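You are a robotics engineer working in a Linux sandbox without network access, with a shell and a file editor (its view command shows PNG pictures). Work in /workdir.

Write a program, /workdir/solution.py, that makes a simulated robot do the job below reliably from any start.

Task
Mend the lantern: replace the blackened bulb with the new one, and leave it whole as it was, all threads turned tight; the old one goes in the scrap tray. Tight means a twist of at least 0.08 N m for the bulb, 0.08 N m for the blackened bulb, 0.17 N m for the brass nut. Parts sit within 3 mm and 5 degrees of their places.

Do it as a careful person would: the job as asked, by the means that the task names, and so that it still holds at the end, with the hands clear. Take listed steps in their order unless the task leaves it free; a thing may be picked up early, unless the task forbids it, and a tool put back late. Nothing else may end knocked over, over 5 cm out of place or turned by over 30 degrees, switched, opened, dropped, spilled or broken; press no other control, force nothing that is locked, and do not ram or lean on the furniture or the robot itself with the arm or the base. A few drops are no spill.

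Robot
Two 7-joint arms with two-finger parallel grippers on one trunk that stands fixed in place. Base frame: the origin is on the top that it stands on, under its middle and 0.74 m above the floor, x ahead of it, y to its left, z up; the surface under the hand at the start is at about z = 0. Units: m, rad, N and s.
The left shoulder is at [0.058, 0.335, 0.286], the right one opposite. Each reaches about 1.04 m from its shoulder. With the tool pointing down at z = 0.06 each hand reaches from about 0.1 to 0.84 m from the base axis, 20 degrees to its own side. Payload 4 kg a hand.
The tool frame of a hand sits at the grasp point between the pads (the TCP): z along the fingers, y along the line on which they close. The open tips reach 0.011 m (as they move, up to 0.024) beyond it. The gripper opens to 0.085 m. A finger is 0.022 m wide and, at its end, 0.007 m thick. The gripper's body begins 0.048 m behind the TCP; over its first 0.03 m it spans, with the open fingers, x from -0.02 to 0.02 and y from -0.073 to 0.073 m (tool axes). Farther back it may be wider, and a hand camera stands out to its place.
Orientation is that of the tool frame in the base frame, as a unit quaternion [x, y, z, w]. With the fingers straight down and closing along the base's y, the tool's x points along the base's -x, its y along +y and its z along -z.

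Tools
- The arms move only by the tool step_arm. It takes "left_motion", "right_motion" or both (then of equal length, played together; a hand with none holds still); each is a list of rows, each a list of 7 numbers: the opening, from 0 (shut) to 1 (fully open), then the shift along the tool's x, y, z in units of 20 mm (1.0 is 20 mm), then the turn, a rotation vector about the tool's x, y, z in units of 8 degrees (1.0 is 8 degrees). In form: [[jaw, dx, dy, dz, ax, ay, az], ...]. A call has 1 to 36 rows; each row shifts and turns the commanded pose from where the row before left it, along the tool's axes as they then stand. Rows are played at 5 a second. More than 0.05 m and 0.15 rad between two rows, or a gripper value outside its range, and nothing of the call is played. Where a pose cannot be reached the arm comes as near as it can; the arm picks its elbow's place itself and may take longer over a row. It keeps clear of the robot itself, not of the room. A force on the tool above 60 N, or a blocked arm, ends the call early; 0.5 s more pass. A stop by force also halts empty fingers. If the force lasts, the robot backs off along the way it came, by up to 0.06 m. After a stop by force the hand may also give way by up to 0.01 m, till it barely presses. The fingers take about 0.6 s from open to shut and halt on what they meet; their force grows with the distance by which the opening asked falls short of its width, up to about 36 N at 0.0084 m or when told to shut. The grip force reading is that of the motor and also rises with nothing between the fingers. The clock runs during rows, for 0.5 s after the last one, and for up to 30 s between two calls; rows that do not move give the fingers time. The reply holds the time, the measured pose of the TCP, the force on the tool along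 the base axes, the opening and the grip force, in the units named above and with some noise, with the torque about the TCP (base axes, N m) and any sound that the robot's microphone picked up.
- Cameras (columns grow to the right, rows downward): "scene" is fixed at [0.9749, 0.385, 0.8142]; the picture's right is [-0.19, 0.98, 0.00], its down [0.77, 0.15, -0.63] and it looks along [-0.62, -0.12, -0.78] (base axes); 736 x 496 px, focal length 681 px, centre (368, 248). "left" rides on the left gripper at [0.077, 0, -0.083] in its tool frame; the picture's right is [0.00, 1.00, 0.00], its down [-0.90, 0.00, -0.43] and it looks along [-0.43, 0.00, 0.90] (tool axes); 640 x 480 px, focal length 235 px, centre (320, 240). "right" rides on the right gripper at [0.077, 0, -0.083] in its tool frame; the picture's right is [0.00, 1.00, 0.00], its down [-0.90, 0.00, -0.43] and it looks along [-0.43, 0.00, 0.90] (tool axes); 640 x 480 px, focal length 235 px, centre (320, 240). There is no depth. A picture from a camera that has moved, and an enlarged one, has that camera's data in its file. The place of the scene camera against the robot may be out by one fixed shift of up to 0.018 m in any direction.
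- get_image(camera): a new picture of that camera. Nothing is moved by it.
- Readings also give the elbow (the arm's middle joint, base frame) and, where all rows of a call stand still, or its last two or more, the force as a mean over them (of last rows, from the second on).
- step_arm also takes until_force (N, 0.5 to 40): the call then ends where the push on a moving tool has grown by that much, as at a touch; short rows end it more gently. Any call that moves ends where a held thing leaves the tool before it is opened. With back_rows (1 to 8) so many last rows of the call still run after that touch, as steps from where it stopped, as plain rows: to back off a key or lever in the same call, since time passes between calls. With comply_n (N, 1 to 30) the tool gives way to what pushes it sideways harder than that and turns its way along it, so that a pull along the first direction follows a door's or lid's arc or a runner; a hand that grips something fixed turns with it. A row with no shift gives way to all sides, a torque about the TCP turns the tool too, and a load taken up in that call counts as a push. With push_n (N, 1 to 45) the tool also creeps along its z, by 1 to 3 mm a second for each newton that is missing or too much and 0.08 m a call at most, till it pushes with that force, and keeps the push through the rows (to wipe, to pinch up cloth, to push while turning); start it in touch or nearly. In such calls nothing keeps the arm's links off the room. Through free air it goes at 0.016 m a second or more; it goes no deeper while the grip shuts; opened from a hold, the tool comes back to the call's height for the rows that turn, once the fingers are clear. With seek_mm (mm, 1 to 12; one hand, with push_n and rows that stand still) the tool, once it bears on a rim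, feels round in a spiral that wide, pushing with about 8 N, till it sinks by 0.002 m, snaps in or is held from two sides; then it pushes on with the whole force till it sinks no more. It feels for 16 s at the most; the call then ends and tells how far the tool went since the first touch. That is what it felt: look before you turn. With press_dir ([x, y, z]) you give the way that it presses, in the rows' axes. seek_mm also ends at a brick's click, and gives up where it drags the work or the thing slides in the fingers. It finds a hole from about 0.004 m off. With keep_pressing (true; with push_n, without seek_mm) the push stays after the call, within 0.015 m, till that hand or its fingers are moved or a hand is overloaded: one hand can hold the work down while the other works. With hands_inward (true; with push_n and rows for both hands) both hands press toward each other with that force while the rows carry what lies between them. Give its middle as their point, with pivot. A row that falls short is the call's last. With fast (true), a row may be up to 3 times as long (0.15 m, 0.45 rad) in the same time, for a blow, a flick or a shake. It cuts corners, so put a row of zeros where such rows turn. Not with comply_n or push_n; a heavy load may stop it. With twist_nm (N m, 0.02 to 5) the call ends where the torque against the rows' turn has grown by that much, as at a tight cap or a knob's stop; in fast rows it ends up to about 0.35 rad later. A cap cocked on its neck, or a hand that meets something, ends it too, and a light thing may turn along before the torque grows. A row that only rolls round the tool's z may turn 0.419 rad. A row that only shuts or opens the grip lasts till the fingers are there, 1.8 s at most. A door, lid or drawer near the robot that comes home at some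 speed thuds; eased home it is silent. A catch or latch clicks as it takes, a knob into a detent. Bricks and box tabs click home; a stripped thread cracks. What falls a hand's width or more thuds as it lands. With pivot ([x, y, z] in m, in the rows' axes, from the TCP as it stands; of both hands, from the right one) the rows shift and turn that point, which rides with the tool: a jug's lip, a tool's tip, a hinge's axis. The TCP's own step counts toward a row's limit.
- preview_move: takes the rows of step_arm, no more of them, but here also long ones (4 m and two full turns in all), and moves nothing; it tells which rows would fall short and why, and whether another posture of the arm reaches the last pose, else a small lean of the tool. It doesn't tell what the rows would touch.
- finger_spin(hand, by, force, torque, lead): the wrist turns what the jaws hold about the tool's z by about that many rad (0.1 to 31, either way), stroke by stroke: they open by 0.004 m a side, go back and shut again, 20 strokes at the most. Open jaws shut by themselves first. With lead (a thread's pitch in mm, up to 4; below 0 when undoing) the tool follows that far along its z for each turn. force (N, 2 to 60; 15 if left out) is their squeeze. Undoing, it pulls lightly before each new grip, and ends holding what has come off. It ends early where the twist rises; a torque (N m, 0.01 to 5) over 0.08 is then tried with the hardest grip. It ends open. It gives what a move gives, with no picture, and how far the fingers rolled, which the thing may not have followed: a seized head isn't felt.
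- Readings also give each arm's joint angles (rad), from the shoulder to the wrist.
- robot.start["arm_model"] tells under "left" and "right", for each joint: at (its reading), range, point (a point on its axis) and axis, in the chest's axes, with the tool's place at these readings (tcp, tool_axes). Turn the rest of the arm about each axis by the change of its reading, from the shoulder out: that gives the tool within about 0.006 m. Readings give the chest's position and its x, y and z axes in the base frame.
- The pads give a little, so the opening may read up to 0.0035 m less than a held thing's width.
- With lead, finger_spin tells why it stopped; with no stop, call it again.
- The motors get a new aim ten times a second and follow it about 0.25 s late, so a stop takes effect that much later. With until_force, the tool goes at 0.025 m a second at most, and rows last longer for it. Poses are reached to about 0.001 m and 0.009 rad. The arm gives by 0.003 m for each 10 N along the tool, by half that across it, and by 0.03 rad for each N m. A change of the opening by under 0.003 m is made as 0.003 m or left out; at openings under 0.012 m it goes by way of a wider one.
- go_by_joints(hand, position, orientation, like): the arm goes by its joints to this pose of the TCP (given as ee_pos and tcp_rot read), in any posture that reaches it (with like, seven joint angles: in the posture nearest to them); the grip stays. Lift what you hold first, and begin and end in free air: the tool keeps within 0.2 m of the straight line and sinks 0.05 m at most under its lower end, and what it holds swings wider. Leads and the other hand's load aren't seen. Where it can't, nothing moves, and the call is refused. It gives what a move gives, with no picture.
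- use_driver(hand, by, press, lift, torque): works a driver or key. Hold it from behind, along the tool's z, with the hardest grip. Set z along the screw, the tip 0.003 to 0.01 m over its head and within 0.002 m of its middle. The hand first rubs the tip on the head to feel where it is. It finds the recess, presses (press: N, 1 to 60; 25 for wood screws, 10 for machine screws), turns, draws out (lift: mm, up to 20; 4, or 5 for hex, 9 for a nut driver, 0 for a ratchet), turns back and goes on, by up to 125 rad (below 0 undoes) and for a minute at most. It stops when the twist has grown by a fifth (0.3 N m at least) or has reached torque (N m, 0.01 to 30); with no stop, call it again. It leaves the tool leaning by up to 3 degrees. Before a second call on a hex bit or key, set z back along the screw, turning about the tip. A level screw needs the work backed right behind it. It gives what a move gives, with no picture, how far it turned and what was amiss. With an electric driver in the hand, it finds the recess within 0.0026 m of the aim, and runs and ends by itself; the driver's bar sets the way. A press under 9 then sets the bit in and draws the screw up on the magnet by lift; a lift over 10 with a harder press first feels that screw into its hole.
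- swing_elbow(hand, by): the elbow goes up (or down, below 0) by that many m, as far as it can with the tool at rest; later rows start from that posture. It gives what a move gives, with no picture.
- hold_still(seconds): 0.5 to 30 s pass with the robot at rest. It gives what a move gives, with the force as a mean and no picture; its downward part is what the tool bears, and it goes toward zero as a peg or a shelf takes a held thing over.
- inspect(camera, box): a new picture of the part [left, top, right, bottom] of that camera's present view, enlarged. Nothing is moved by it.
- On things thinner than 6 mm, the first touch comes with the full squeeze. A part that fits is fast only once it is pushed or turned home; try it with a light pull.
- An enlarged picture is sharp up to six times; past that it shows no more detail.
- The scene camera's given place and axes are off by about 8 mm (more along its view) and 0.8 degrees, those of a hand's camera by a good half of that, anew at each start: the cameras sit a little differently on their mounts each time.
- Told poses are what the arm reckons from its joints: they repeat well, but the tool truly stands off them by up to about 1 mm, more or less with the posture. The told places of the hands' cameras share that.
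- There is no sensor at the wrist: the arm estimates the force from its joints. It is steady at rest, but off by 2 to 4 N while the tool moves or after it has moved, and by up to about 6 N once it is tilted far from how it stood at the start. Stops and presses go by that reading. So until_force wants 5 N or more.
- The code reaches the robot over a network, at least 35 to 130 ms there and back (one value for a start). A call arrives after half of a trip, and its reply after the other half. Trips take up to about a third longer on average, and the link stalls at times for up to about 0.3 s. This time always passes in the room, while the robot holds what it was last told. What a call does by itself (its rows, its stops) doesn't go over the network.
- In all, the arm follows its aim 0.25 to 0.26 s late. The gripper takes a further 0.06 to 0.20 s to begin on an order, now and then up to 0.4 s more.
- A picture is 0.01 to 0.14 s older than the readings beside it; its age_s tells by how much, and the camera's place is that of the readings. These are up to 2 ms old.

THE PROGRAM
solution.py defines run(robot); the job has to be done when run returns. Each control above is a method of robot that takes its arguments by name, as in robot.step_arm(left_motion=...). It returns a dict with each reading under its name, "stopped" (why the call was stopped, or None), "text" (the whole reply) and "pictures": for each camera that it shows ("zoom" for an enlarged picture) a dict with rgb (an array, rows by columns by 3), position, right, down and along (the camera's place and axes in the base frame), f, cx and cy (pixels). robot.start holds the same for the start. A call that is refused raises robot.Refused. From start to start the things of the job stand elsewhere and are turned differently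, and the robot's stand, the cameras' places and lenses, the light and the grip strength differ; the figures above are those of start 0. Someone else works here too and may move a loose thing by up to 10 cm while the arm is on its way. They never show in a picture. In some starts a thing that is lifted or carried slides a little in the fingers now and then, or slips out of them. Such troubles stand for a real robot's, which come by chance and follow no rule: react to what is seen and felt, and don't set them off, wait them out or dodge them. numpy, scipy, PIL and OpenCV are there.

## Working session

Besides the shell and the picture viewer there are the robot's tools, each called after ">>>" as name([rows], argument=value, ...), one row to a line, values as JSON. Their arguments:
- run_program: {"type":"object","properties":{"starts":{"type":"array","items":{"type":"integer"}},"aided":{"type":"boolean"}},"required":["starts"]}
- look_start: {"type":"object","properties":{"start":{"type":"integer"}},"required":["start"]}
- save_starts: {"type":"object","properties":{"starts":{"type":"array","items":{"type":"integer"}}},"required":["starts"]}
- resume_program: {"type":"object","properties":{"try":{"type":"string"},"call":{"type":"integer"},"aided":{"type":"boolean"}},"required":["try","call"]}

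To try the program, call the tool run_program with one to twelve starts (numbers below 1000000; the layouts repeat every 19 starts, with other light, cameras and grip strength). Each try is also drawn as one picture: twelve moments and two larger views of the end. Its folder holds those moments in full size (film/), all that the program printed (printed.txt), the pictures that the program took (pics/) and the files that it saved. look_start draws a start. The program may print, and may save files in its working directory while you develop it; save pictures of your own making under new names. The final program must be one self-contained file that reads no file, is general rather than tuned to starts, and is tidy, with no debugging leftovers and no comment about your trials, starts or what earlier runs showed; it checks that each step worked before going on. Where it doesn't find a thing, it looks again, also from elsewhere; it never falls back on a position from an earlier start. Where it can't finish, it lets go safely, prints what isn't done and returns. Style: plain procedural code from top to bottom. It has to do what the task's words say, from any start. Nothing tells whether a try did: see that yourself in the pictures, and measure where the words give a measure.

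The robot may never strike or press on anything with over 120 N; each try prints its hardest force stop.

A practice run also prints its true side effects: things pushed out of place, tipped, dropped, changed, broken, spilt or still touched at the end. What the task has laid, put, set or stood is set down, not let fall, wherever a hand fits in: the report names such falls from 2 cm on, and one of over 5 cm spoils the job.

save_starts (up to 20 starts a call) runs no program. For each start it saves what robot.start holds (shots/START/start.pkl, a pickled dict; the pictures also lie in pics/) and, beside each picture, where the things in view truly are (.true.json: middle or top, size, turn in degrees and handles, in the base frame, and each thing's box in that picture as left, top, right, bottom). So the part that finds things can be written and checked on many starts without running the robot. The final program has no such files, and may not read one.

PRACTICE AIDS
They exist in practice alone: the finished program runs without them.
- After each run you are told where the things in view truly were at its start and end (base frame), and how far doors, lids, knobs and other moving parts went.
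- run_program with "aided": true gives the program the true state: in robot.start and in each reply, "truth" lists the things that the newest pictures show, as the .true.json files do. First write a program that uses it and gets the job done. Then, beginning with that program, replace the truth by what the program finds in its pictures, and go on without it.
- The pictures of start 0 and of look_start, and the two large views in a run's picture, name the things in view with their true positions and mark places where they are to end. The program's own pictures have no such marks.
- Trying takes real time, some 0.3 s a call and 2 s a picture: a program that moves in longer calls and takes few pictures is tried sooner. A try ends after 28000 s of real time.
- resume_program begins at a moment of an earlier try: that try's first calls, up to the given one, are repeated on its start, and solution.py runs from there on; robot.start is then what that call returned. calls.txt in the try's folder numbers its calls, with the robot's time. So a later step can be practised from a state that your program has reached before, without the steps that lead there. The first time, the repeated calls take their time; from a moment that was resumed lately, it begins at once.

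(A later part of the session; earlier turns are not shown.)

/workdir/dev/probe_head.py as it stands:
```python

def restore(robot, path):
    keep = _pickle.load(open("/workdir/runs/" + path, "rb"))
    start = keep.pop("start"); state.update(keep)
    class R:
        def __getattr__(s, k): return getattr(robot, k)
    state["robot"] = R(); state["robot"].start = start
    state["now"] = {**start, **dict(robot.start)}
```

```bash
cd /workdir && for r in 478,492 564,578 658,672 740,754 830,844 918,932 1002,1020; do sed -n "${r}p" runs/050_start186/log.txt | grep "cage\|lower\|land" | cut -c1-260; echo; done
```

```text
473 close_in<put_back_cage r t1023 575.4 -658.5 167.6 y153 l0 F[-2  2  0] M-0.01 w50.4/0 e-17
474 close_in<put_back_cage r t1025 574.4 -658.0 136.2 y153 l0 F[-1  0  2] M0.26 w50.4/0 e-16
476 lift_off_table<put_back_cage r t1028 574.2 -657.2 164.8 y153 l0 F[-2  2 -1] M-0.09 w22.1/33 e-16 {cage [ 576 -657   92] y-116 t0 hand[ 1.8 -1.1 72.8]}
  = cage_in_hand ([0.0018 0.0006 0.1358], -0.00013)
479 try_travel<travel_to_any<put_back_cage r t1030 574.7 -657.5 171.8 y153 l0 F[-1  1  0] M-0.23 w22.1/33 e-16 q[-0.7  0.9 -0.3  1.   0.2  1.3 -0. ] {cage [ 576 -657   99] y-116 t0 hand[ 1.4 -1.1 72.8]}
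480 try_travel<travel_to_any<put_back_cage r t1034 244.3 -391.1 321.4 y-136 l0 F[-1  1  0] M0.04 w22.1/34 e16 q[-1.  -0.3 -0.5  2.  -0.1  1.4  1.4] {cage [ 245 -390  248] y-45 t0 hand[ 1.3 -0.1 73.4]}
481 try_travel<travel_to_any<put_back_cage r t1035 246.2 -391.0 318.8 y-136 l0 F[-2  0  0] M-0.04 w22.1/33 e16 q[-1.  -0.3 -0.5  2.  -0.1  1.4  1.4] {cage [ 247 -390  246] y-45 t0 hand[ 1.8 -0.4 72.8]}
482 lower_into<put_back_cage r t1040 246.2 -389.5 216.4 y-136 l0 F[-1  0  2] M0.01 w21.6/32 e8 {cage [ 247 -388  140] y-44 t0 hand[ 1.8 -0.3 76.4]}
483 land<lower_into<put_back_cage r t1041 246.3 -389.7 216.5 y-136 l0 F[-1  0  2] M0.02 w21.6/32 e8
484 move_exactly<land<lower_into r t1042 246.4 -390.6 216.1 y-136 l0 F[-1  1  1] M-0.03 w21.6/32 e8 {cage [ 247 -390  140] y-43 t0 hand[ 1.4 -0.3 76.1]}
485 move_exactly<land<lower_into r t1042 244.9 -390.1 215.8 y-136 l0 F[-2  1  1] M-0.10 w21.6/32 e8 {cage [ 246 -388  140] y-43 t1 hand[ 1.8 -0.8 75.8]}
486 move_exactly<land<lower_into r t1043 246.6 -390.7 216.5 y-136 l0 F[-3  0  0] M-0.05 w21.6/33 e8 {cage [ 247 -390  141] y-44 t0 hand[ 1.4 -0.5 75.5]}

557 close_in<put_back_cage r t1143 575.0 -659.6 167.9 y152 l0 F[-3  3  1] M-0.10 w49.6/0 e-12
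558 close_in<put_back_cage r t1145 575.1 -659.5 136.6 y152 l0 F[-2  2  1] M0.01 w49.6/0 e-11
560 lift_off_table<put_back_cage r t1148 575.5 -659.3 164.9 y152 l0 F[-1  1 -2] M-0.16 w22.1/36 e-11 {cage [ 576 -658   92] y-117 t0 hand[ 0.  -1.3 72.9]}
561 pic {cage [ 576 -659   92] y-117 t0 hand[ 0.5 -0.4 72.9]}
  = cage_in_hand ([0.0012 0.001  0.1355], 0.00081)
563 try_travel<travel_to_any<put_back_cage r t1149 575.2 -658.9 172.8 y152 l0 F[-1  1 -1] M-0.07 w22.1/36 e-11 q[-0.7  0.8 -0.2  1.   0.2  1.3 -0. ] {cage [ 576 -658  100] y-117 t0 hand[ 0.5 -1.1 72.8]}
564 try_travel<travel_to_any<put_back_cage r t1153 246.4 -388.8 320.7 y-136 l0 F[-2  3  0] M0.05 w22.1/36 e13 q[-0.9 -0.3 -0.4  2.  -0.1  1.4  1.3] {cage [ 247 -388  248] y-45 t0 hand[ 1.4 -0.1 72.7]}
565 try_travel<travel_to_any<put_back_cage r t1154 246.3 -390.6 318.2 y-136 l0 F[-2  1 -1] M0.06 w22.1/36 e12 q[-0.9 -0.3 -0.4  2.  -0.1  1.4  1.3] {cage [ 247 -390  245] y-45 t0 hand[ 1.4 -0.3 73.2]}
566 lower_into<put_back_cage r t1159 245.5 -388.4 216.2 y-136 l0 F[0 1 0] M0.03 w22.1/36 e6 {cage [ 246 -387  143] y-45 t0 hand[ 1.  -0.5 73.2]}
567 land<lower_into<put_back_cage r t1160 245.7 -388.6 216.4 y-136 l0 F[-1  1  0] M0.03 w22.1/36 e6 {cage [ 247 -388  144] y-45 t0 hand[ 1.   0.5 72.4]}
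568 move_exactly<land<lower_into r t1161 246.4 -389.9 215.9 y-137 l0 F[1 3 0] M0.10 w22.1/36 e6 {cage [ 247 -389  143] y-45 t0 hand[ 1.4  0.2 72.9]}
569 move_exactly<land<lower_into r t1162 246.1 -389.8 215.2 y-136 l0 F[0 1 0] M0.09 w22.1/36 e6 {cage [ 246 -390  142] y-45 t0 hand[ 0.4 -0.2 73.2]}
570 feel_down<land<lower_into r t1164 246.5 -390.2 202.7 y-136 l1 F[0 0 0] M0.01 w22.1/36 e5 !row 10 (right hand): force {cage [ 246 -390  130] y-44 t1 hand[ 0.3 -1.1 72.7]}

649 close_in<put_back_cage r t1270 574.9 -657.9 167.6 y152 l0 F[0 2 1] M-0.01 w50.4/0 e-7
650 close_in<put_back_cage r t1272 574.5 -658.5 136.2 y152 l0 F[-1  1  2] M-0.04 w50.4/0 e-7
651 set_opening<grip<grip_cover r t1273 574.6 -658.4 136.3 y152 l0 F[-1  1  2] M-0.05 w22.1/32 e-7 {cage [ 576 -658   64] y-117 t0 hand[ 1.1 -1.3 72.3]}
652 lift_off_table<put_back_cage r t1275 574.8 -658.8 164.6 y152 l0 F[0 2 0] M-0.18 w22.1/32 e-7 {cage [ 576 -658   92] y-117 t0 hand[ 0.8 -1.6 72.6]}
  = cage_in_hand ([0.001  0.0001 0.1346], -0.00028)
655 try_travel<travel_to_any<put_back_cage r t1276 574.9 -658.7 171.8 y152 l0 F[-2  0  1] M0.04 w22.1/33 e-6 q[-0.6  0.8 -0.1  1.   0.1  1.3  0. ] {cage [ 576 -658  100] y-117 t0 hand[ 0.7 -1.4 71.8]}
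656 try_travel<travel_to_any<put_back_cage r t1280 246.0 -390.6 321.8 y-136 l0 F[0 1 0] M-0.06 w21.6/32 e9 q[-0.8 -0.3 -0.3  2.  -0.1  1.4  1.3] {cage [ 247 -389  250] y-41 t0 hand[ 1.4 -0.2 71.8]}
657 try_travel<travel_to_any<put_back_cage r t1281 247.2 -390.8 317.7 y-136 l1 F[-1  1  1] M0.11 w21.6/32 e9 q[-0.8 -0.3 -0.3  2.  -0.1  1.4  1.2] {cage [ 247 -390  246] y-41 t0 hand[ 1.1 -0.8 71.7]}
658 lower_into<put_back_cage r t1286 246.4 -390.3 214.8 y-136 l0 F[-1  2 -2] M0.17 w21.6/32 e4 {cage [ 247 -390  143] y-41 t0 hand[ 0.6 -0.1 71.8]}
659 land<lower_into<put_back_cage r t1287 246.5 -390.4 215.1 y-136 l0 F[-1  2 -1] M0.17 w21.6/32 e4
660 feel_down<land<lower_into r t1289 246.7 -390.2 202.7 y-136 l0 F[-1  0  1] M-0.07 w21.6/32 e3 !row 9 (right hand): force {cage [ 247 -389  131] y-41 t0 hand[ 1.  -1.  71.7]}
661 land<lower_into<put_back_cage r t1290 247.1 -390.8 218.3 y-136 l0 F[0 2 0] M-0.22 w21.6/32 e4 {cage [ 248 -390  146] y-41 t0 hand[ 1.2 -0.3 72.3]}
662 move_exactly<land<lower_into r t1291 247.5 -388.7 217.1 y-137 l0 F[-1  1  0] M-0.05 w21.6/32 e4 {cage [ 248 -388  145] y-41 t0 hand[ 0.6  0.1 72.1]}

729 close_in<put_back_cage r t1386 574.8 -655.3 166.5 y153 l0 F[-2  1  1] M-0.05 w50.4/0 e-3
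730 close_in<put_back_cage r t1388 575.3 -655.9 137.2 y153 l0 F[0 2 2] M-0.08 w50.4/0 e-3
731 set_opening<grip<grip_cover r t1389 575.3 -655.9 137.1 y153 l0 F[0 2 2] M-0.07 w22.1/33 e-3 {cage [ 575 -655   64] y-116 t0 hand[-0.9 -0.5 73.1]}
732 lift_off_table<put_back_cage r t1391 575.0 -655.9 165.5 y153 l0 F[-2  2  0] M0.04 w22.1/33 e-4 {cage [ 575 -655   92] y-116 t0 hand[-0.7 -0.6 73.5]}
  = cage_in_hand ([-0.0006  0.0011  0.1358], -0.00331)
735 try_travel<travel_to_any<put_back_cage r t1393 574.5 -655.8 172.3 y153 l0 F[-1  3  0] M-0.03 w22.1/33 e-3 q[-0.6  0.8 -0.   1.   0.   1.3  0.1] {cage [ 575 -655   99] y-116 t0 hand[-0.2 -0.7 73.3]}
736 try_travel<travel_to_any<put_back_cage r t1396 246.2 -388.9 320.5 y-136 l0 F[-1  0  1] M0.06 w21.6/32 e6 q[-0.6 -0.3 -0.2  2.  -0.1  1.4  1.2] {cage [ 246 -389  246] y-42 t0 hand[-0.7 -0.1 74.5]}
737 try_travel<travel_to_any<put_back_cage r t1397 247.2 -388.9 318.5 y-136 l0 F[-2  1  0] M-0.06 w21.6/33 e6 q[-0.6 -0.3 -0.2  2.  -0.1  1.4  1.2] {cage [ 247 -389  244] y-42 t0 hand[-0.1 -0.  74.5]}
738 lower_into<put_back_cage r t1402 246.4 -388.6 216.7 y-136 l0 F[-2  1  0] M-0.01 w21.6/33 e3 {cage [ 247 -389  142] y-42 t0 hand[-0.5  0.6 74.7]}
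739 land<lower_into<put_back_cage r t1403 246.4 -388.7 216.9 y-136 l0 F[-2  1  0] M-0.01 w21.6/32 e3
740 feel_down<land<lower_into r t1405 247.6 -389.8 205.7 y-136 l0 F[-2  1  2] M0.01 w21.6/32 e2 !row 8 (right hand): force {cage [ 247 -389  131] y-42 t0 hand[-0.5 -1.1 74.7]}
741 land<lower_into<put_back_cage r t1407 246.9 -389.4 220.9 y-136 l0 F[0 1 0] M-0.01 w21.6/33 e3 {cage [ 247 -389  146] y-42 t0 hand[-0.2 -0.4 74.9]}
742 move_exactly<land<lower_into r t1407 247.9 -388.5 220.6 y-136 l0 F[-2  1  0] M-0.03 w21.6/32 e3 {cage [ 247 -388  146] y-42 t0 hand[-0.2 -0.8 74.6]}

817 close_in<put_back_cage r t1509 574.8 -654.8 168.2 y152 l0 F[-2  2  1] M0.06 w49.6/0 e1
818 close_in<put_back_cage r t1510 575.1 -654.9 135.4 y152 l0 F[0 1 1] M0.07 w49.6/0 e1
820 lift_off_table<put_back_cage r t1514 575.0 -655.1 164.5 y152 l0 F[ 0  2 -1] M-0.21 w22.1/35 e1 {cage [ 576 -654   92] y-117 t0 hand[ 0.1 -1.4 72.5]}
  = cage_in_hand ([-0.0002  0.0007  0.1351], 0.00387)
823 try_travel<travel_to_any<put_back_cage r t1515 574.4 -654.6 171.5 y152 l0 F[ 0  1 -1] M-0.15 w22.1/36 e1 q[-0.5  0.8  0.1  1.1 -0.   1.3  0.1] {cage [ 575 -654   99] y-117 t0 hand[-0.  -0.7 72.5]}
824 try_travel<travel_to_any<put_back_cage r t1519 246.5 -391.3 323.9 y-136 l0 F[1 1 0] M-0.02 w22.1/34 e4 q[-0.6 -0.3 -0.2  2.  -0.   1.4  1.2] {cage [ 246 -391  252] y-45 t0 hand[-0.4 -0.2 71.9]}
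825 try_travel<travel_to_any<put_back_cage r t1520 247.7 -390.0 318.3 y-136 l0 F[-1  0  0] M-0.02 w21.6/34 e4 q[-0.6 -0.3 -0.2  2.  -0.   1.4  1.2] {cage [ 247 -390  246] y-41 t0 hand[-0.5 -0.6 72.3]}
826 lower_into<put_back_cage r t1525 245.2 -389.4 215.6 y-136 l1 F[0 1 2] M-0.10 w21.6/36 e2 {cage [ 246 -388  144] y-41 t0 hand[ 0.9 -0.4 71.6]}
827 land<lower_into<put_back_cage r t1526 245.3 -389.4 215.7 y-136 l0 F[0 1 1] M-0.11 w21.6/35 e2
828 move_exactly<land<lower_into r t1526 247.3 -389.5 215.0 y-136 l0 F[-2  1 -2] M-0.06 w21.6/35 e2 {cage [ 248 -389  143] y-41 t0 hand[ 0.6 -0.3 72. ]}
829 move_exactly<land<lower_into r t1527 246.3 -390.0 216.0 y-136 l1 F[-1  0  0] M-0.19 w21.6/35 e1 {cage [ 246 -389  144] y-41 t0 hand[ 0.3 -0.2 72. ]}
830 move_exactly<land<lower_into r t1528 247.1 -388.5 215.4 y-136 l0 F[-2  0  1] M-0.07 w21.6/35 e2 {cage [ 247 -388  144] y-40 t0 hand[-0.1 -0.7 71.4]}

903 close_in<put_back_cage r t1632 575.3 -660.6 167.5 y154 l0 F[0 1 1] M-0.20 w50.4/0 e3
904 close_in<put_back_cage r t1634 575.2 -660.3 136.5 y154 l0 F[-1  2  1] M0.15 w50.4/0 e3
906 lift_off_table<put_back_cage r t1638 575.2 -661.1 165.4 y154 l0 F[-2  2  0] M-0.12 w22.1/33 e3 {cage [ 575 -660   93] y-115 t0 hand[-0.7 -0.9 72.4]}
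  = cage_in_hand ([-0.      0.0005  0.1352], -0.00462)
909 try_travel<travel_to_any<put_back_cage r t1639 574.8 -660.8 170.9 y154 l0 F[1 1 0] M-0.27 w22.1/33 e3 q[-0.5  0.8  0.1  1.  -0.1  1.3  0.2] {cage [ 575 -660   98] y-115 t0 hand[-0.  -0.8 72.9]}
910 try_travel<travel_to_any<put_back_cage r t1643 246.6 -388.4 321.1 y-136 l0 F[-1  1  2] M-0.07 w21.6/32 e3 q[-0.5 -0.3 -0.1  2.  -0.   1.4  1.1] {cage [ 247 -389  249] y-39 t0 hand[-0.2  0.4 72.1]}
911 try_travel<travel_to_any<put_back_cage r t1644 247.1 -390.1 317.7 y-136 l0 F[-1  1  1] M-0.08 w21.6/33 e2 q[-0.5 -0.3 -0.1  2.  -0.   1.4  1.1] {cage [ 247 -389  246] y-39 t0 hand[ 0.4 -0.5 71.7]}
912 lower_into<put_back_cage r t1648 247.5 -389.3 215.8 y-136 l0 F[0 2 0] M-0.08 w21.6/32 e1 {cage [ 247 -389  144] y-39 t0 hand[-0.  -0.8 71.8]}
913 land<lower_into<put_back_cage r t1649 247.6 -389.3 216.2 y-136 l0 F[0 2 0] M-0.07 w21.6/32 e1
914 move_exactly<land<lower_into r t1650 246.7 -389.6 215.4 y-135 l0 F[ 0  2 -1] M-0.10 w21.6/32 e1 {cage [ 247 -390  144] y-39 t0 hand[ 0.   0.2 71.4]}
915 feel_down<land<lower_into r t1652 246.6 -389.8 202.6 y-135 l0 F[-2  2  0] M0.08 w21.6/32 e1 !row 9 (right hand): force {cage [ 246 -390  131] y-39 t0 hand[-0.4 -0.4 71.6]}
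916 land<lower_into<put_back_cage r t1654 246.3 -389.8 218.3 y-135 l0 F[-2  2 -1] M-0.26 w21.6/32 e1 {cage [ 246 -389  146] y-39 t0 hand[ 0.5 -1.  72.3]}

985 close_in<put_back_cage r t1751 574.9 -657.1 167.0 y156 l0 F[-2  1  1] M0.13 w50.4/0 e6
986 close_in<put_back_cage r t1753 575.4 -657.8 136.9 y155 l0 F[-2  1  0] M0.01 w50.4/0 e6
987 set_opening<grip<grip_cover r t1754 575.3 -657.7 136.5 y155 l0 F[-1  2  1] M0.08 w22.1/36 e6 {cage [ 576 -657   64] y-114 t0 hand[ 0.3 -0.9 72.5]}
988 lift_off_table<put_back_cage r t1756 575.7 -657.7 165.0 y155 l0 F[-2  1  1] M-0.12 w22.1/36 e6 {cage [ 576 -657   93] y-114 t0 hand[-0.  -0.8 72. ]}
  = cage_in_hand ([0.0004 0.0007 0.135 ], 0.00996)
991 try_travel<travel_to_any<put_back_cage r t1758 575.8 -657.8 172.0 y155 l0 F[ 0  3 -1] M-0.14 w22.1/36 e6 q[-0.5  0.8  0.2  1.  -0.1  1.3  0.2] {cage [ 576 -657  100] y-114 t0 hand[-0.2 -0.8 72. ]}
992 try_travel<travel_to_any<put_back_cage r t1762 244.5 -391.4 321.8 y-136 l0 F[-1  2  0] M-0.08 w22.1/36 e-0 q[-0.4 -0.3 -0.   2.  -0.   1.4  1.1] {cage [ 245 -391  249] y-45 t0 hand[ 0.6  0.1 72.8]}
993 try_travel<travel_to_any<put_back_cage r t1763 246.8 -389.3 317.9 y-136 l0 F[1 2 0] M0.01 w22.1/36 e0 q[-0.4 -0.3 -0.   2.  -0.   1.4  1.1] {cage [ 247 -389  245] y-45 t0 hand[ 0.4 -0.1 72.9]}
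994 lower_into<put_back_cage r t1767 246.8 -389.8 215.2 y-137 l0 F[-2  1  1] M0.06 w22.1/36 e-0 {cage [ 247 -390  143] y-45 t0 hand[ 0.   0.3 72.2]}
995 land<lower_into<put_back_cage r t1768 246.8 -389.9 215.4 y-137 l0 F[-2  1  1] M0.05 w22.1/36 e-0
996 move_exactly<land<lower_into r t1769 246.8 -389.9 215.4 y-137 l0 F[-2  1  1] M0.05 w22.1/36 e-0
997 move_exactly<land<lower_into r t1770 245.5 -389.0 216.1 y-136 l0 F[-1  1  1] M0.02 w22.1/36 e-0 {cage [ 245 -389  144] y-45 t0 hand[-0.4 -0.3 72.1]}
998 move_exactly<land<lower_into r t1771 246.9 -390.1 214.6 y-137 l0 F[-1  1  1] M0.11 w22.1/36 e-0 {cage [ 247 -390  142] y-45 t0 hand[ 0.1 -0.  72.6]}
999 feel_down<land<lower_into r t1774 246.9 -389.9 192.3 y-137 l0 F[-1  2  2] M-0.18 w22.1/36 e-1 !row 15 (right hand): force {cage [ 247 -389  120] y-45 t0 hand[ 0.7 -0.6 72.3]}
1001 leave<put_back_cage r t1776 246.5 -389.5 242.5 y-137 l0 F[-1  0  1] M0.04 w50.4/0 e-0
```

```bash
cd /workdir && sed -n '271,312p' runs/050_start184/log.txt | cut -c1-280
```

```text
## fit_new_bulb at call 268 t613
269 set_opening<let_go<pick_new_bulb r t614 399.8 -496.5 200.0 y154 l0 F[ 0 -2  1] M-0.07 w46.1/0 e3
271 try_travel<travel_to_any<look_from_above r t616 241.7 -521.7 130.3 y133 l0 F[ 0 -2  0] M-0.14 w46.1/0 e4 q[-0.5  0.2  0.4  2.3 -0.1  0.6  0.1]
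272 pic
  = sight_bulb [ 0.2965 -0.5798  0.0165]
  = find [ 0.2965 -0.5798  0.0165]
274 try_travel<travel_to_any<pick_new_bulb r t620 291.5 -585.2 96.8 y66 l19 F[ 0 -2  1] M0.11 w46.1/0 e9 q[-0.8  0.5  0.4  2.2 -0.8  0.7 -0.1]
275 try_travel<travel_to_any<pick_new_bulb r t621 289.4 -585.3 72.1 y66 l19 F[ 1 -1  0] M0.17 w46.1/0 e9 q[-0.9  0.5  0.4  2.2 -0.9  0.7  0. ]
276 pic
277 close_in<pick_new_bulb<stand_new_bulb r t622 290.9 -585.2 72.5 y66 l19 F[ 1 -2  1] M0.08 w46.1/0 e9
278 close_in<pick_new_bulb<stand_new_bulb r t624 290.1 -584.0 32.6 y66 l19 F[ 0 -2  1] M0.12 w46.1/0 e8
279 set_opening<grip<pick_new_bulb r t625 289.8 -584.1 32.7 y66 l19 F[ 0 -3  1] M0.15 w32.4/24 e8 {bulb [ 290 -593   16] y-21 t91 hand[12.  -0.5 14.6]}
  = pick_new_bulb ([ 0.0486 -0.      0.004 ], [-0.9651 -0.      0.2619])
280 lift_off_table<stand_new_bulb<fit_new_bulb r t628 290.1 -584.4 60.7 y66 l19 F[ 0 -1  0] M0.12 w32.4/24 e9 {bulb [ 290 -593   44] y-21 t91 hand[11.8 -0.1 14.6]}
282 try_travel<travel_to_any<lay_new_bulb r t629 290.2 -584.4 90.1 y66 l19 F[ 1 -1  1] M0.03 w32.4/23 e9 q[-0.8  0.5  0.4  2.2 -0.9  0.7 -0.1] {bulb [ 291 -593   74] y-21 t91 hand[11.4 -1.  14.3]}
283 try_travel<travel_to_any<lay_new_bulb r t632 659.1 -541.6 77.6 y72 l19 F[ 0 -1  0] M0.06 w32.4/24 e15 q[-0.3  0.9  0.4  1.3 -0.8  0.9 -0.9] {bulb [ 661 -550   62] y-15 t91 hand[11.1 -1.2 13.9]}
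284 feel_down<lay_new_bulb<stand_new_bulb r t637 659.2 -541.8 32.0 y72 l19 F[-1  0  5] M0.12 w32.4/24 e14 {bulb [ 661 -550   16] y-14 t91 hand[11.1 -0.9 14.2]}
  RAISE fit_new_bulb Misfit('the right hand felt nothing under it') ['fit_new_bulb', 'stand_new_bulb', 'lay_new_bulb', 'feel_down']
285 _run_code<_run_module_as_main r t639 659.4 -541.9 32.0 y72 l19 F[-1  0  5] M0.12 w32.4/24 e14 q[-0.3  1.   0.3  1.4 -0.8  0.8 -0.9]
## fit_new_bulb at call 285 t639
286 set_opening<let_go<pick_new_bulb r t640 659.2 -541.8 31.8 y72 l19 F[ 1 -1  1] M0.19 w46.1/0 e14
288 try_travel<travel_to_any<look_from_above r t641 659.1 -541.0 60.8 y72 l19 F[ 0 -2  2] M0.16 w46.1/0 e15 q[-0.3  0.9  0.4  1.3 -0.8  0.9 -0.9]
289 try_travel<travel_to_any<look_from_above r t644 586.7 -516.3 130.8 y161 l0 F[0 0 0] M-0.04 w46.1/0 e7 q[-0.2  0.7  0.2  1.3 -0.2  1.1  0.1]
290 pic
  = sight_bulb [ 0.6652 -0.5373  0.0165]
  = find [ 0.6652 -0.5373  0.0165]
292 try_travel<travel_to_any<pick_new_bulb r t649 666.7 -532.6 115.1 y-110 l30 F[ 0  0 -1] M-0.27 w46.1/0 e2 q[-0.1  1.1  0.1  0.8  0.4  1.4  1.2]
293 try_travel<travel_to_any<pick_new_bulb r t650 666.7 -534.9 68.9 y-110 l30 F[ 0 -1 -1] M-0.20 w46.1/0 e2 q[-0.1  1.1  0.1  0.9  0.4  1.3  1.2]
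294 pic
295 close_in<pick_new_bulb<stand_new_bulb r t651 667.1 -532.4 69.3 y-110 l30 F[ 0  0 -1] M-0.11 w46.1/0 e3
296 close_in<pick_new_bulb<stand_new_bulb r t653 666.4 -533.1 29.1 y-110 l30 F[ 0  1 -1] M-0.25 w46.1/0 e3
297 set_opening<grip<pick_new_bulb r t654 666.2 -533.0 28.9 y-110 l30 F[0 2 0] M-0.22 w32.4/24 e3 {bulb [ 661 -550   16] y-13 t91 hand[-9.   0.9 20. ]}
  = pick_new_bulb ([-0.0429  0.      0.0394], [ 0.8654 -0.     -0.501 ])
298 lift_off_table<stand_new_bulb<fit_new_bulb r t656 666.0 -532.9 57.4 y-110 l30 F[ 0  0 -2] M-0.08 w32.4/24 e3 {bulb [ 661 -550   45] y-14 t91 hand[-9.3  1.1 19.6]}
300 try_travel<travel_to_any<stand_new_bulb r t657 666.1 -533.3 115.2 y-110 l30 F[ 0  0 -2] M-0.17 w32.4/24 e2 q[-0.1  1.1  0.1  0.9  0.4  1.4  1.2] {bulb [ 660 -550  102] y-14 t91 hand[-8.9 -0.  20.3]}
301 try_travel<travel_to_any<stand_new_bulb r t660 250.8 -399.6 184.6 y-78 l60 F[-2 -2  3] M-0.20 w32.4/24 e-21 q[-1.3  0.7 -0.5  2.  -0.2  1.4  2.6] {bulb [ 248 -387  167] y-69 t1 hand[-8.7 -0.2 20. ]}
302 try_travel<travel_to_any<stand_new_bulb r t661 250.2 -401.6 170.7 y-77 l60 F[-1 -3  4] M-0.20 w32.4/24 e-21 q[-1.3  0.8 -0.5  2.  -0.2  1.4  2.6] {bulb [ 247 -389  153] y-68 t1 hand[-8.8 -0.2 20.1]}
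303 lower_into<stand_new_bulb<fit_new_bulb r t663 249.3 -400.7 153.8 y-78 l60 F[-2 -2  4] M-0.11 w32.4/24 e-21 {bulb [ 247 -388  136] y-69 t1 hand[-8.9  0.5 20.1]}
304 land<lower_into<stand_new_bulb r t663 249.5 -400.9 154.1 y-78 l60 F[-2 -2  4] M-0.12 w32.4/24 e-21 {bulb [ 247 -388  137] y-69 t1 hand[-8.2  0.3 20. ]}
305 move_exactly<land<lower_into r t664 249.5 -400.8 154.1 y-78 l60 F[-2 -2  4] M-0.12 w32.4/24 e-21
306 move_exactly<land<lower_into r t665 250.0 -402.0 154.0 y-77 l60 F[-2 -3  4] M-0.05 w32.4/24 e-21 {bulb [ 247 -389  136] y-68 t2 hand[-8.9 -0.2 20.6]}
307 move_exactly<land<lower_into r t666 249.6 -400.6 153.8 y-78 l60 F[-2 -2  4] M-0.10 w32.4/24 e-21 {bulb [ 247 -388  136] y-69 t1 hand[-8.9  0.2 20.1]}
```

```bash
cd /workdir && sed -n '211,224p;348,374p' runs/050_start186/log.txt | cut -c1-240; echo; awk '/## take_off_globe/,/## scrap_old/' runs/050_start176/log.txt | cut -c1-240;  awk '/## put_back_globe/,/## put_back_cage/' runs/050_start176/log.txt | cut -c1-240
```

```text
## take_off_globe at call 205 t463
206 set_opening<let_go<take_off_globe r t464 574.0 -659.9 186.8 y147 l0 F[-1  1  1] M0.02 w80.9/0 e-15
208 try_travel<travel_to_any<take_off_globe r t467 247.4 -389.3 197.5 y162 l0 F[2 0 0] M-0.04 w80.9/0 e4 q[-0.8 -0.1 -0.4  2.4 -0.1  0.9  0.1]
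209 try_travel<travel_to_any<take_off_globe r t468 247.7 -389.0 178.1 y162 l0 F[0 0 1] M-0.08 w80.9/0 e2 q[-0.8 -0.1 -0.5  2.4 -0.   0.8  0.1]
210 close_in<take_off_globe r t469 246.9 -390.5 178.2 y162 l0 F[0 2 1] M0.02 w80.9/0 e2
211 close_in<take_off_globe r t472 247.5 -390.3 128.1 y162 l0 F[-1  1  1] M0.03 w80.9/0 e-4
212 set_opening<grip<grip_cover r t473 247.6 -390.1 127.8 y162 l0 F[-1  2  2] M0.08 w57.7/24 e-4 {globe [ 247 -390  103] y-45 t0 hand[-0.6 -0.  24.8]}
213 set_aside<take_off_globe r t475 247.5 -389.9 146.1 y162 l0 F[-1  1 -1] M-0.02 w57.7/24 e-2 {globe [ 247 -390  121] y-45 t0 hand[-0.5  0.1 25.1]}
214 set_aside<take_off_globe r t477 247.5 -390.8 242.3 y162 l0 F[-1  0 -2] M-0.11 w57.7/24 e7 {globe [ 247 -390  218] y-45 t0 hand[-0.7 -0.7 24.3]}
216 try_travel<travel_to_any<set_aside r t478 247.3 -390.3 256.2 y162 l0 F[-2  0 -1] M0.22 w57.7/23 e8 q[-0.8 -0.2 -0.4  2.2 -0.1  1.1  0.2] {globe [ 247 -390  231] y-45 t0 hand[-0.4 -0.3 25.2]}
217 try_travel<travel_to_any<set_aside r t482 142.5 -42.5 107.0 y-106 l0 F[0 1 0] M-0.07 w57.7/24 e-24 q[ 0.6  0.5 -0.9  2.2  0.6  0.7 -0.7] {globe [142 -42  82] y47 t0 hand[ 0.2 -0.6 25. ]}
218 feel_down<set_aside<take_off_globe r t487 142.7 -41.4 71.5 y-106 l0 F[-3  1  2] M0.13 w57.7/24 e-23 !row 20 (right hand): force {globe [142 -41  47] y46 t0 hand[ 0.1 -0.8 24.5]}
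219 set_opening<let_go<leave r t488 142.7 -41.4 71.5 y-106 l0 F[-3  1  2] M0.13 w80.1/0 e-23
220 leave<set_aside<take_off_globe r t489 143.1 -41.8 121.9 y-106 l0 F[ 0 -1  0] M0.12 w80.1/0 e-24
## put_back_globe at call 344 t851
346 try_travel<travel_to_any<look_from_above r t852 247.4 -389.0 204.5 y150 l0 F[-1  1  0] M-0.08 w50.7/0 e-1 q[-0.3 -0.1  0.   2.3  0.   0.9 -0.2]
347 try_travel<travel_to_any<look_from_above r t853 174.5 -366.9 239.6 y162 l0 F[0 0 1] M-0.02 w50.7/0 e-4 q[-0.2 -0.4  0.1  2.4  0.   1.2 -0. ]
348 pic
349 set_opening<let_go<put_back_globe r t855 174.4 -366.8 239.5 y162 l0 F[0 0 2] M0.00 w80.1/0 e-4
351 try_travel<travel_to_any<look_from_above r t859 119.8 -114.7 160.0 y-106 l0 F[0 2 0] M0.10 w79.5/0 e-5 q[ 0.6  0.1 -0.8  2.4  0.1  0.7 -0.1]
352 pic
  = sight_globe [ 0.1441 -0.0425  0.076 ]
  = find [ 0.1441 -0.0425  0.076 ]
354 try_travel<travel_to_any<reach_over r t860 145.0 -43.2 140.7 y-106 l0 F[0 1 2] M0.16 w80.1/0 e-14 q[ 0.7  0.3 -0.7  2.2  0.3  0.7 -0.3]
355 try_travel<travel_to_any<reach_over r t861 143.2 -42.5 123.0 y-106 l0 F[-1  1  2] M-0.05 w80.1/0 e-15 q[ 0.8  0.4 -0.6  2.2  0.4  0.7 -0.4]
356 pic
357 close_in<put_back_globe r t862 144.7 -43.0 122.9 y-107 l0 F[0 1 2] M-0.13 w79.5/0 e-14
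358 close_in<put_back_globe r t865 143.8 -42.5 71.9 y-106 l0 F[-1  0  2] M-0.09 w79.5/0 e-14
359 set_opening<grip<grip_cover r t866 143.9 -42.7 71.9 y-106 l0 F[-1  0  2] M-0.03 w57.7/24 e-14 {globe [143 -42  47] y46 t0 hand[ 0.4 -1.2 24.9]}
360 lift_off_table<put_back_globe r t869 144.3 -42.2 99.9 y-106 l0 F[ 0  1 -1] M-0.14 w57.7/24 e-15 {globe [144 -42  75] y46 t0 hand[ 0.  -0.5 24.9]}
362 try_travel<travel_to_any<put_back_globe r t870 144.1 -42.4 107.8 y-106 l0 F[-2  1 -1] M-0.16 w57.7/24 e-15 q[ 0.8  0.4 -0.6  2.2  0.4  0.6 -0.4] {globe [144 -42  83] y46 t0 hand[ 0.3 -0.3 24.8]}
363 try_travel<travel_to_any<put_back_globe r t874 247.7 -389.5 255.8 y-108 l0 F[-1  4  1] M0.03 w57.7/23 e3 q[-0.6 -0.2 -0.2  2.2 -0.   1.1  1.7] {globe [ 248 -389  231] y44 t0 hand[ 0.6  0.1 24.8]}
364 try_travel<travel_to_any<put_back_globe r t875 246.9 -389.6 241.9 y-108 l0 F[-1  0  0] M0.03 w57.7/23 e3 q[-0.6 -0.2 -0.2  2.2 -0.   1.1  1.6] {globe [ 247 -389  217] y44 t1 hand[ 0.6 -0.1 24.9]}
365 lower_into<put_back_globe r t879 247.3 -389.2 145.8 y-107 l0 F[-2  0  0] M0.16 w57.7/23 e-1 {globe [ 247 -388  121] y45 t1 hand[ 1.  -0.6 24.8]}
366 land<lower_into<put_back_globe r t880 247.7 -389.7 144.4 y-107 l0 F[ 0  1 -1] M0.03 w57.7/24 e-2 {globe [ 248 -388  120] y45 t1 hand[ 1.7 -0.2 24.4]}
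367 move_exactly<land<lower_into r t881 247.5 -389.2 145.9 y-108 l0 F[-1  2 -1] M-0.07 w57.7/24 e-1 {globe [ 248 -388  121] y44 t1 hand[ 1.2  0.1 24.9]}
368 move_exactly<land<lower_into r t882 246.4 -390.8 144.1 y-108 l0 F[ 0  1 -1] M-0.05 w57.7/23 e-1 {globe [ 247 -390  119] y44 t1 hand[ 0.9  0.4 25.1]}
369 move_exactly<land<lower_into r t882 247.7 -389.2 145.5 y-108 l0 F[ 1  0 -2] M-0.12 w57.7/23 e-1 {globe [ 248 -388  121] y44 t1 hand[ 1.2 -0.1 24.5]}
370 feel_down<land<lower_into r t885 248.2 -389.9 128.0 y-108 l0 F[-1  0  2] M-0.03 w57.7/24 e-2 !row 11 (right hand): force {globe [ 249 -389  103] y44 t0 hand[ 1.   0.3 25. ]}
371 set_opening<let_go<leave r t887 248.2 -389.9 128.0 y-108 l0 F[-1  0  2] M-0.03 w80.1/0 e-2
372 leave<put_back_globe r t888 248.1 -389.3 178.0 y-108 l1 F[0 1 2] M-0.24 w80.1/0 e0

## take_off_globe at call 223 t496
224 set_opening<let_go<take_off_globe r t497 375.1 -689.8 187.2 y131 l0 F[ 1 -2 -1] M-0.16 w80.8/0 e-9
226 try_travel<travel_to_any<take_off_globe r t500 248.2 -389.2 197.9 y162 l0 F[ 0 -2  1] M0.01 w80.8/0 e4 q[-0.8 -0.1 -0.4  2.3 -0.1  0.9  0.1]
227 try_travel<travel_to_any<take_off_globe r t500 247.3 -389.2 177.9 y163 l0 F[ 0 -2  1] M0.18 w80.8/0 e1 q[-0.8 -0.1 -0.4  2.4 -0.   0.8  0.1]
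228 close_in<take_off_globe r t501 248.0 -390.2 178.4 y162 l0 F[ 0 -1  0] M0.18 w80.8/0 e2
229 close_in<take_off_globe r t504 247.7 -389.3 127.4 y162 l0 F[-1 -1  1] M0.25 w80.8/0 e-4
230 set_opening<grip<grip_cover r t505 247.5 -389.4 127.6 y163 l0 F[-1 -1  2] M0.31 w57.6/24 e-4
231 set_aside<take_off_globe r t507 248.1 -389.3 146.0 y163 l0 F[-2 -1 -2] M-0.03 w57.6/24 e-2 {globe [ 248 -389  122] y-45 t0 hand[-0.2 -0.4 24. ]}
232 set_aside<take_off_globe r t509 247.4 -389.5 242.2 y163 l0 F[ 2 -1 -1] M0.02 w57.6/25 e8 {globe [ 247 -389  217] y-45 t0 hand[-0.5 -0.5 25.2]}
234 try_travel<travel_to_any<set_aside r t510 247.0 -389.4 256.6 y163 l0 F[ 1 -1 -2] M-0.12 w57.6/24 e9 q[-0.9 -0.2 -0.4  2.2 -0.1  1.2  0.2] {globe [ 247 -389  232] y-45 t0 hand[-0.1 -0.5 24.6]}
235 try_travel<travel_to_any<set_aside r t514 563.4 -375.6 107.7 y175 l0 F[ 1 -1 -2] M0.00 w57.6/24 e-20 q[-0.4  0.7 -0.5  1.6  0.4  0.9 -0.3] {globe [ 563 -375   83] y-33 t0 hand[-0.5 -0.5 24.7]}
236 feel_down<set_aside<take_off_globe r t518 563.4 -374.9 72.0 y175 l0 F[ 1 -1  3] M-0.02 w57.6/24 e-20 !row 19 (right hand): force {globe [ 563 -375   47] y-33 t0 hand[-0.4  0.1 25. ]}
237 set_opening<let_go<leave r t520 564.2 -374.9 71.8 y175 l0 F[ 0 -1  2] M0.01 w80.0/0 e-20
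238 leave<set_aside<take_off_globe r t522 564.6 -375.2 122.0 y175 l0 F[ 1  0 -1] M-0.07 w80.0/0 e-20
## scrap_old_bulb at call 238 t522
## put_back_globe at call 362 t870
364 try_travel<travel_to_any<look_from_above r t871 247.3 -389.0 203.1 y148 l0 F[ 1  0 -2] M-0.15 w50.9/0 e-1 q[-0.3 -0.1  0.1  2.3  0.   0.9 -0.3]
365 try_travel<travel_to_any<look_from_above r t872 173.7 -366.7 240.7 y163 l0 F[ 1 -2  0] M-0.14 w50.9/0 e-5 q[-0.2 -0.4  0.1  2.4  0.   1.2 -0. ]
366 pic
367 set_opening<let_go<put_back_globe r t874 173.9 -366.7 240.4 y163 l0 F[ 1 -2  0] M-0.12 w80.8/0 e-5
369 try_travel<travel_to_any<look_from_above r t877 494.8 -407.9 159.5 y-155 l0 F[ 1 -1  1] M-0.03 w80.8/0 e0 q[-0.1  0.5  0.1  1.8 -0.   0.9  0.6]
370 pic
  = sight_globe [ 0.5638 -0.375   0.076 ]
  = find [ 0.5638 -0.375   0.076 ]
372 try_travel<travel_to_any<reach_over r t879 563.8 -374.3 142.3 y174 l0 F[-1 -2  0] M-0.08 w80.8/0 e5 q[ 0.   0.6  0.2  1.5 -0.1  1.   0.1]
373 try_travel<travel_to_any<reach_over r t880 563.8 -375.5 122.0 y175 l0 F[ 0 -1  2] M0.20 w80.8/0 e5 q[ 0.   0.7  0.2  1.6 -0.1  0.9  0.1]
374 pic
375 close_in<put_back_globe r t880 564.2 -375.0 122.1 y175 l0 F[ 0 -1  2] M0.20 w80.8/0 e5
376 close_in<put_back_globe r t883 563.5 -374.4 71.7 y175 l1 F[ 1 -1  2] M0.20 w80.8/0 e5
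377 set_opening<grip<grip_cover r t884 563.5 -374.5 71.9 y175 l1 F[ 1 -1  2] M0.18 w57.6/24 e5 {globe [ 563 -374   47] y-33 t0 hand[-0.7 -0.2 24.9]}
378 lift_off_table<put_back_globe r t886 563.6 -374.6 100.5 y175 l1 F[ 2 -1 -1] M-0.17 w57.6/24 e5 {globe [ 563 -374   76] y-33 t0 hand[-0.8 -0.3 24.5]}
380 try_travel<travel_to_any<put_back_globe r t887 563.8 -374.6 106.5 y175 l1 F[ 2 -1 -2] M-0.13 w57.6/24 e5 q[ 0.   0.7  0.2  1.6 -0.1  0.9  0.1] {globe [ 564 -374   82] y-33 t0 hand[ 0.1 -0.4 24.5]}
381 try_travel<travel_to_any<put_back_globe r t890 246.9 -389.5 256.4 y-107 l0 F[ 3 -1 -3] M0.03 w57.6/24 e-1 q[-0.3 -0.2  0.   2.2  0.   1.1  1.6] {globe [ 247 -389  232] y45 t1 hand[ 0.4 -0.1 24.4]}
382 try_travel<travel_to_any<put_back_globe r t891 247.6 -389.2 242.8 y-108 l0 F[2 0 0] M0.11 w57.6/24 e-1 q[-0.3 -0.2  0.   2.2  0.   1.1  1.6] {globe [ 248 -389  218] y45 t0 hand[ 0.2  0.3 24.8]}
383 lower_into<put_back_globe r t896 247.3 -389.2 144.7 y-108 l0 F[ 2 -1  0] M0.14 w57.6/24 e-1 {globe [ 247 -389  120] y45 t0 hand[ 0.  -0.3 24.7]}
384 land<lower_into<put_back_globe r t896 247.6 -389.3 145.0 y-108 l0 F[ 2 -2  0] M0.14 w57.6/24 e-1
385 move_exactly<land<lower_into r t897 247.5 -390.6 144.9 y-108 l1 F[2 0 0] M0.14 w57.6/24 e-1 {globe [ 247 -390  120] y45 t1 hand[ 0.1 -0.6 24.9]}
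386 move_exactly<land<lower_into r t898 248.8 -389.0 145.4 y-108 l0 F[ 1 -1 -1] M0.06 w57.6/24 e-1 {globe [ 248 -389  121] y45 t0 hand[-0.3 -0.8 24.4]}
387 move_exactly<land<lower_into r t899 247.1 -389.3 144.9 y-108 l0 F[ 2 -1  0] M0.05 w57.6/24 e-1 {globe [ 247 -389  120] y45 t0 hand[ 0.2 -0.2 24.9]}
388 feel_down<land<lower_into r t902 247.1 -389.4 127.8 y-108 l0 F[ 1 -1  1] M-0.02 w57.6/24 e-1 !row 12 (right hand): force {globe [ 247 -389  103] y45 t0 hand[ 0.3 -0.2 24.8]}
389 set_opening<let_go<leave r t903 247.2 -389.4 127.8 y-108 l0 F[ 1 -1  1] M-0.02 w80.0/0 e-1
390 leave<put_back_globe r t904 246.4 -389.2 177.8 y-108 l0 F[ 1 -1 -1] M0.05 w80.0/0 e-1
## put_back_cage at call 390 t904
```

```bash
cd /workdir && ls -ld --time-style=full-iso runs/050_start*/film.png old/src_050 | awk '{print $7, $9}'; nproc; uptime; cat dev/probe.sh; cat dev/ed.py
```

```text
03:59:51.415313611 old/src_050
00:00:00.000000000 runs/050_start176/film.png
00:00:00.000000000 runs/050_start177/film.png
00:00:00.000000000 runs/050_start178/film.png
00:00:00.000000000 runs/050_start179/film.png
00:00:00.000000000 runs/050_start180/film.png
00:00:00.000000000 runs/050_start181/film.png
00:00:00.000000000 runs/050_start182/film.png
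00:00:00.000000000 runs/050_start183/film.png
00:00:00.000000000 runs/050_start184/film.png
00:00:00.000000000 runs/050_start185/film.png
00:00:00.000000000 runs/050_start186/film.png
00:00:00.000000000 runs/050_start187/film.png
2
 07:26:12 up 23:44,  0 users,  load average: 0.04, 0.03, 0.00
#!/bin/sh
# probe.sh file.py: solution.py = sources + logger + file (which redefines run or job)
cd /workdir; cat src/*.py dev/devlog.py dev/probe_head.py $1 > solution.py; python3 -c "import solution"
def sub(p,a,b):
    p='/workdir/src/'+p; s=open(p).read(); assert s.count(a)==1,(p,a[:60],s.count(a)); open(p,'w').write(s.replace(a,b))
def fn(p,name,new):
    import re
    p='/workdir/src/'+p; s=open(p).read()
    m=re.search(r'^def %s\(.*?(?=^(def |# -----)|\Z)'%name,s,re.S|re.M); assert m,name
    new=new.strip('\n'); open(p,'w').write(s[:m.start()]+(new+'\n\n\n' if new else '')+s[m.end():])
```

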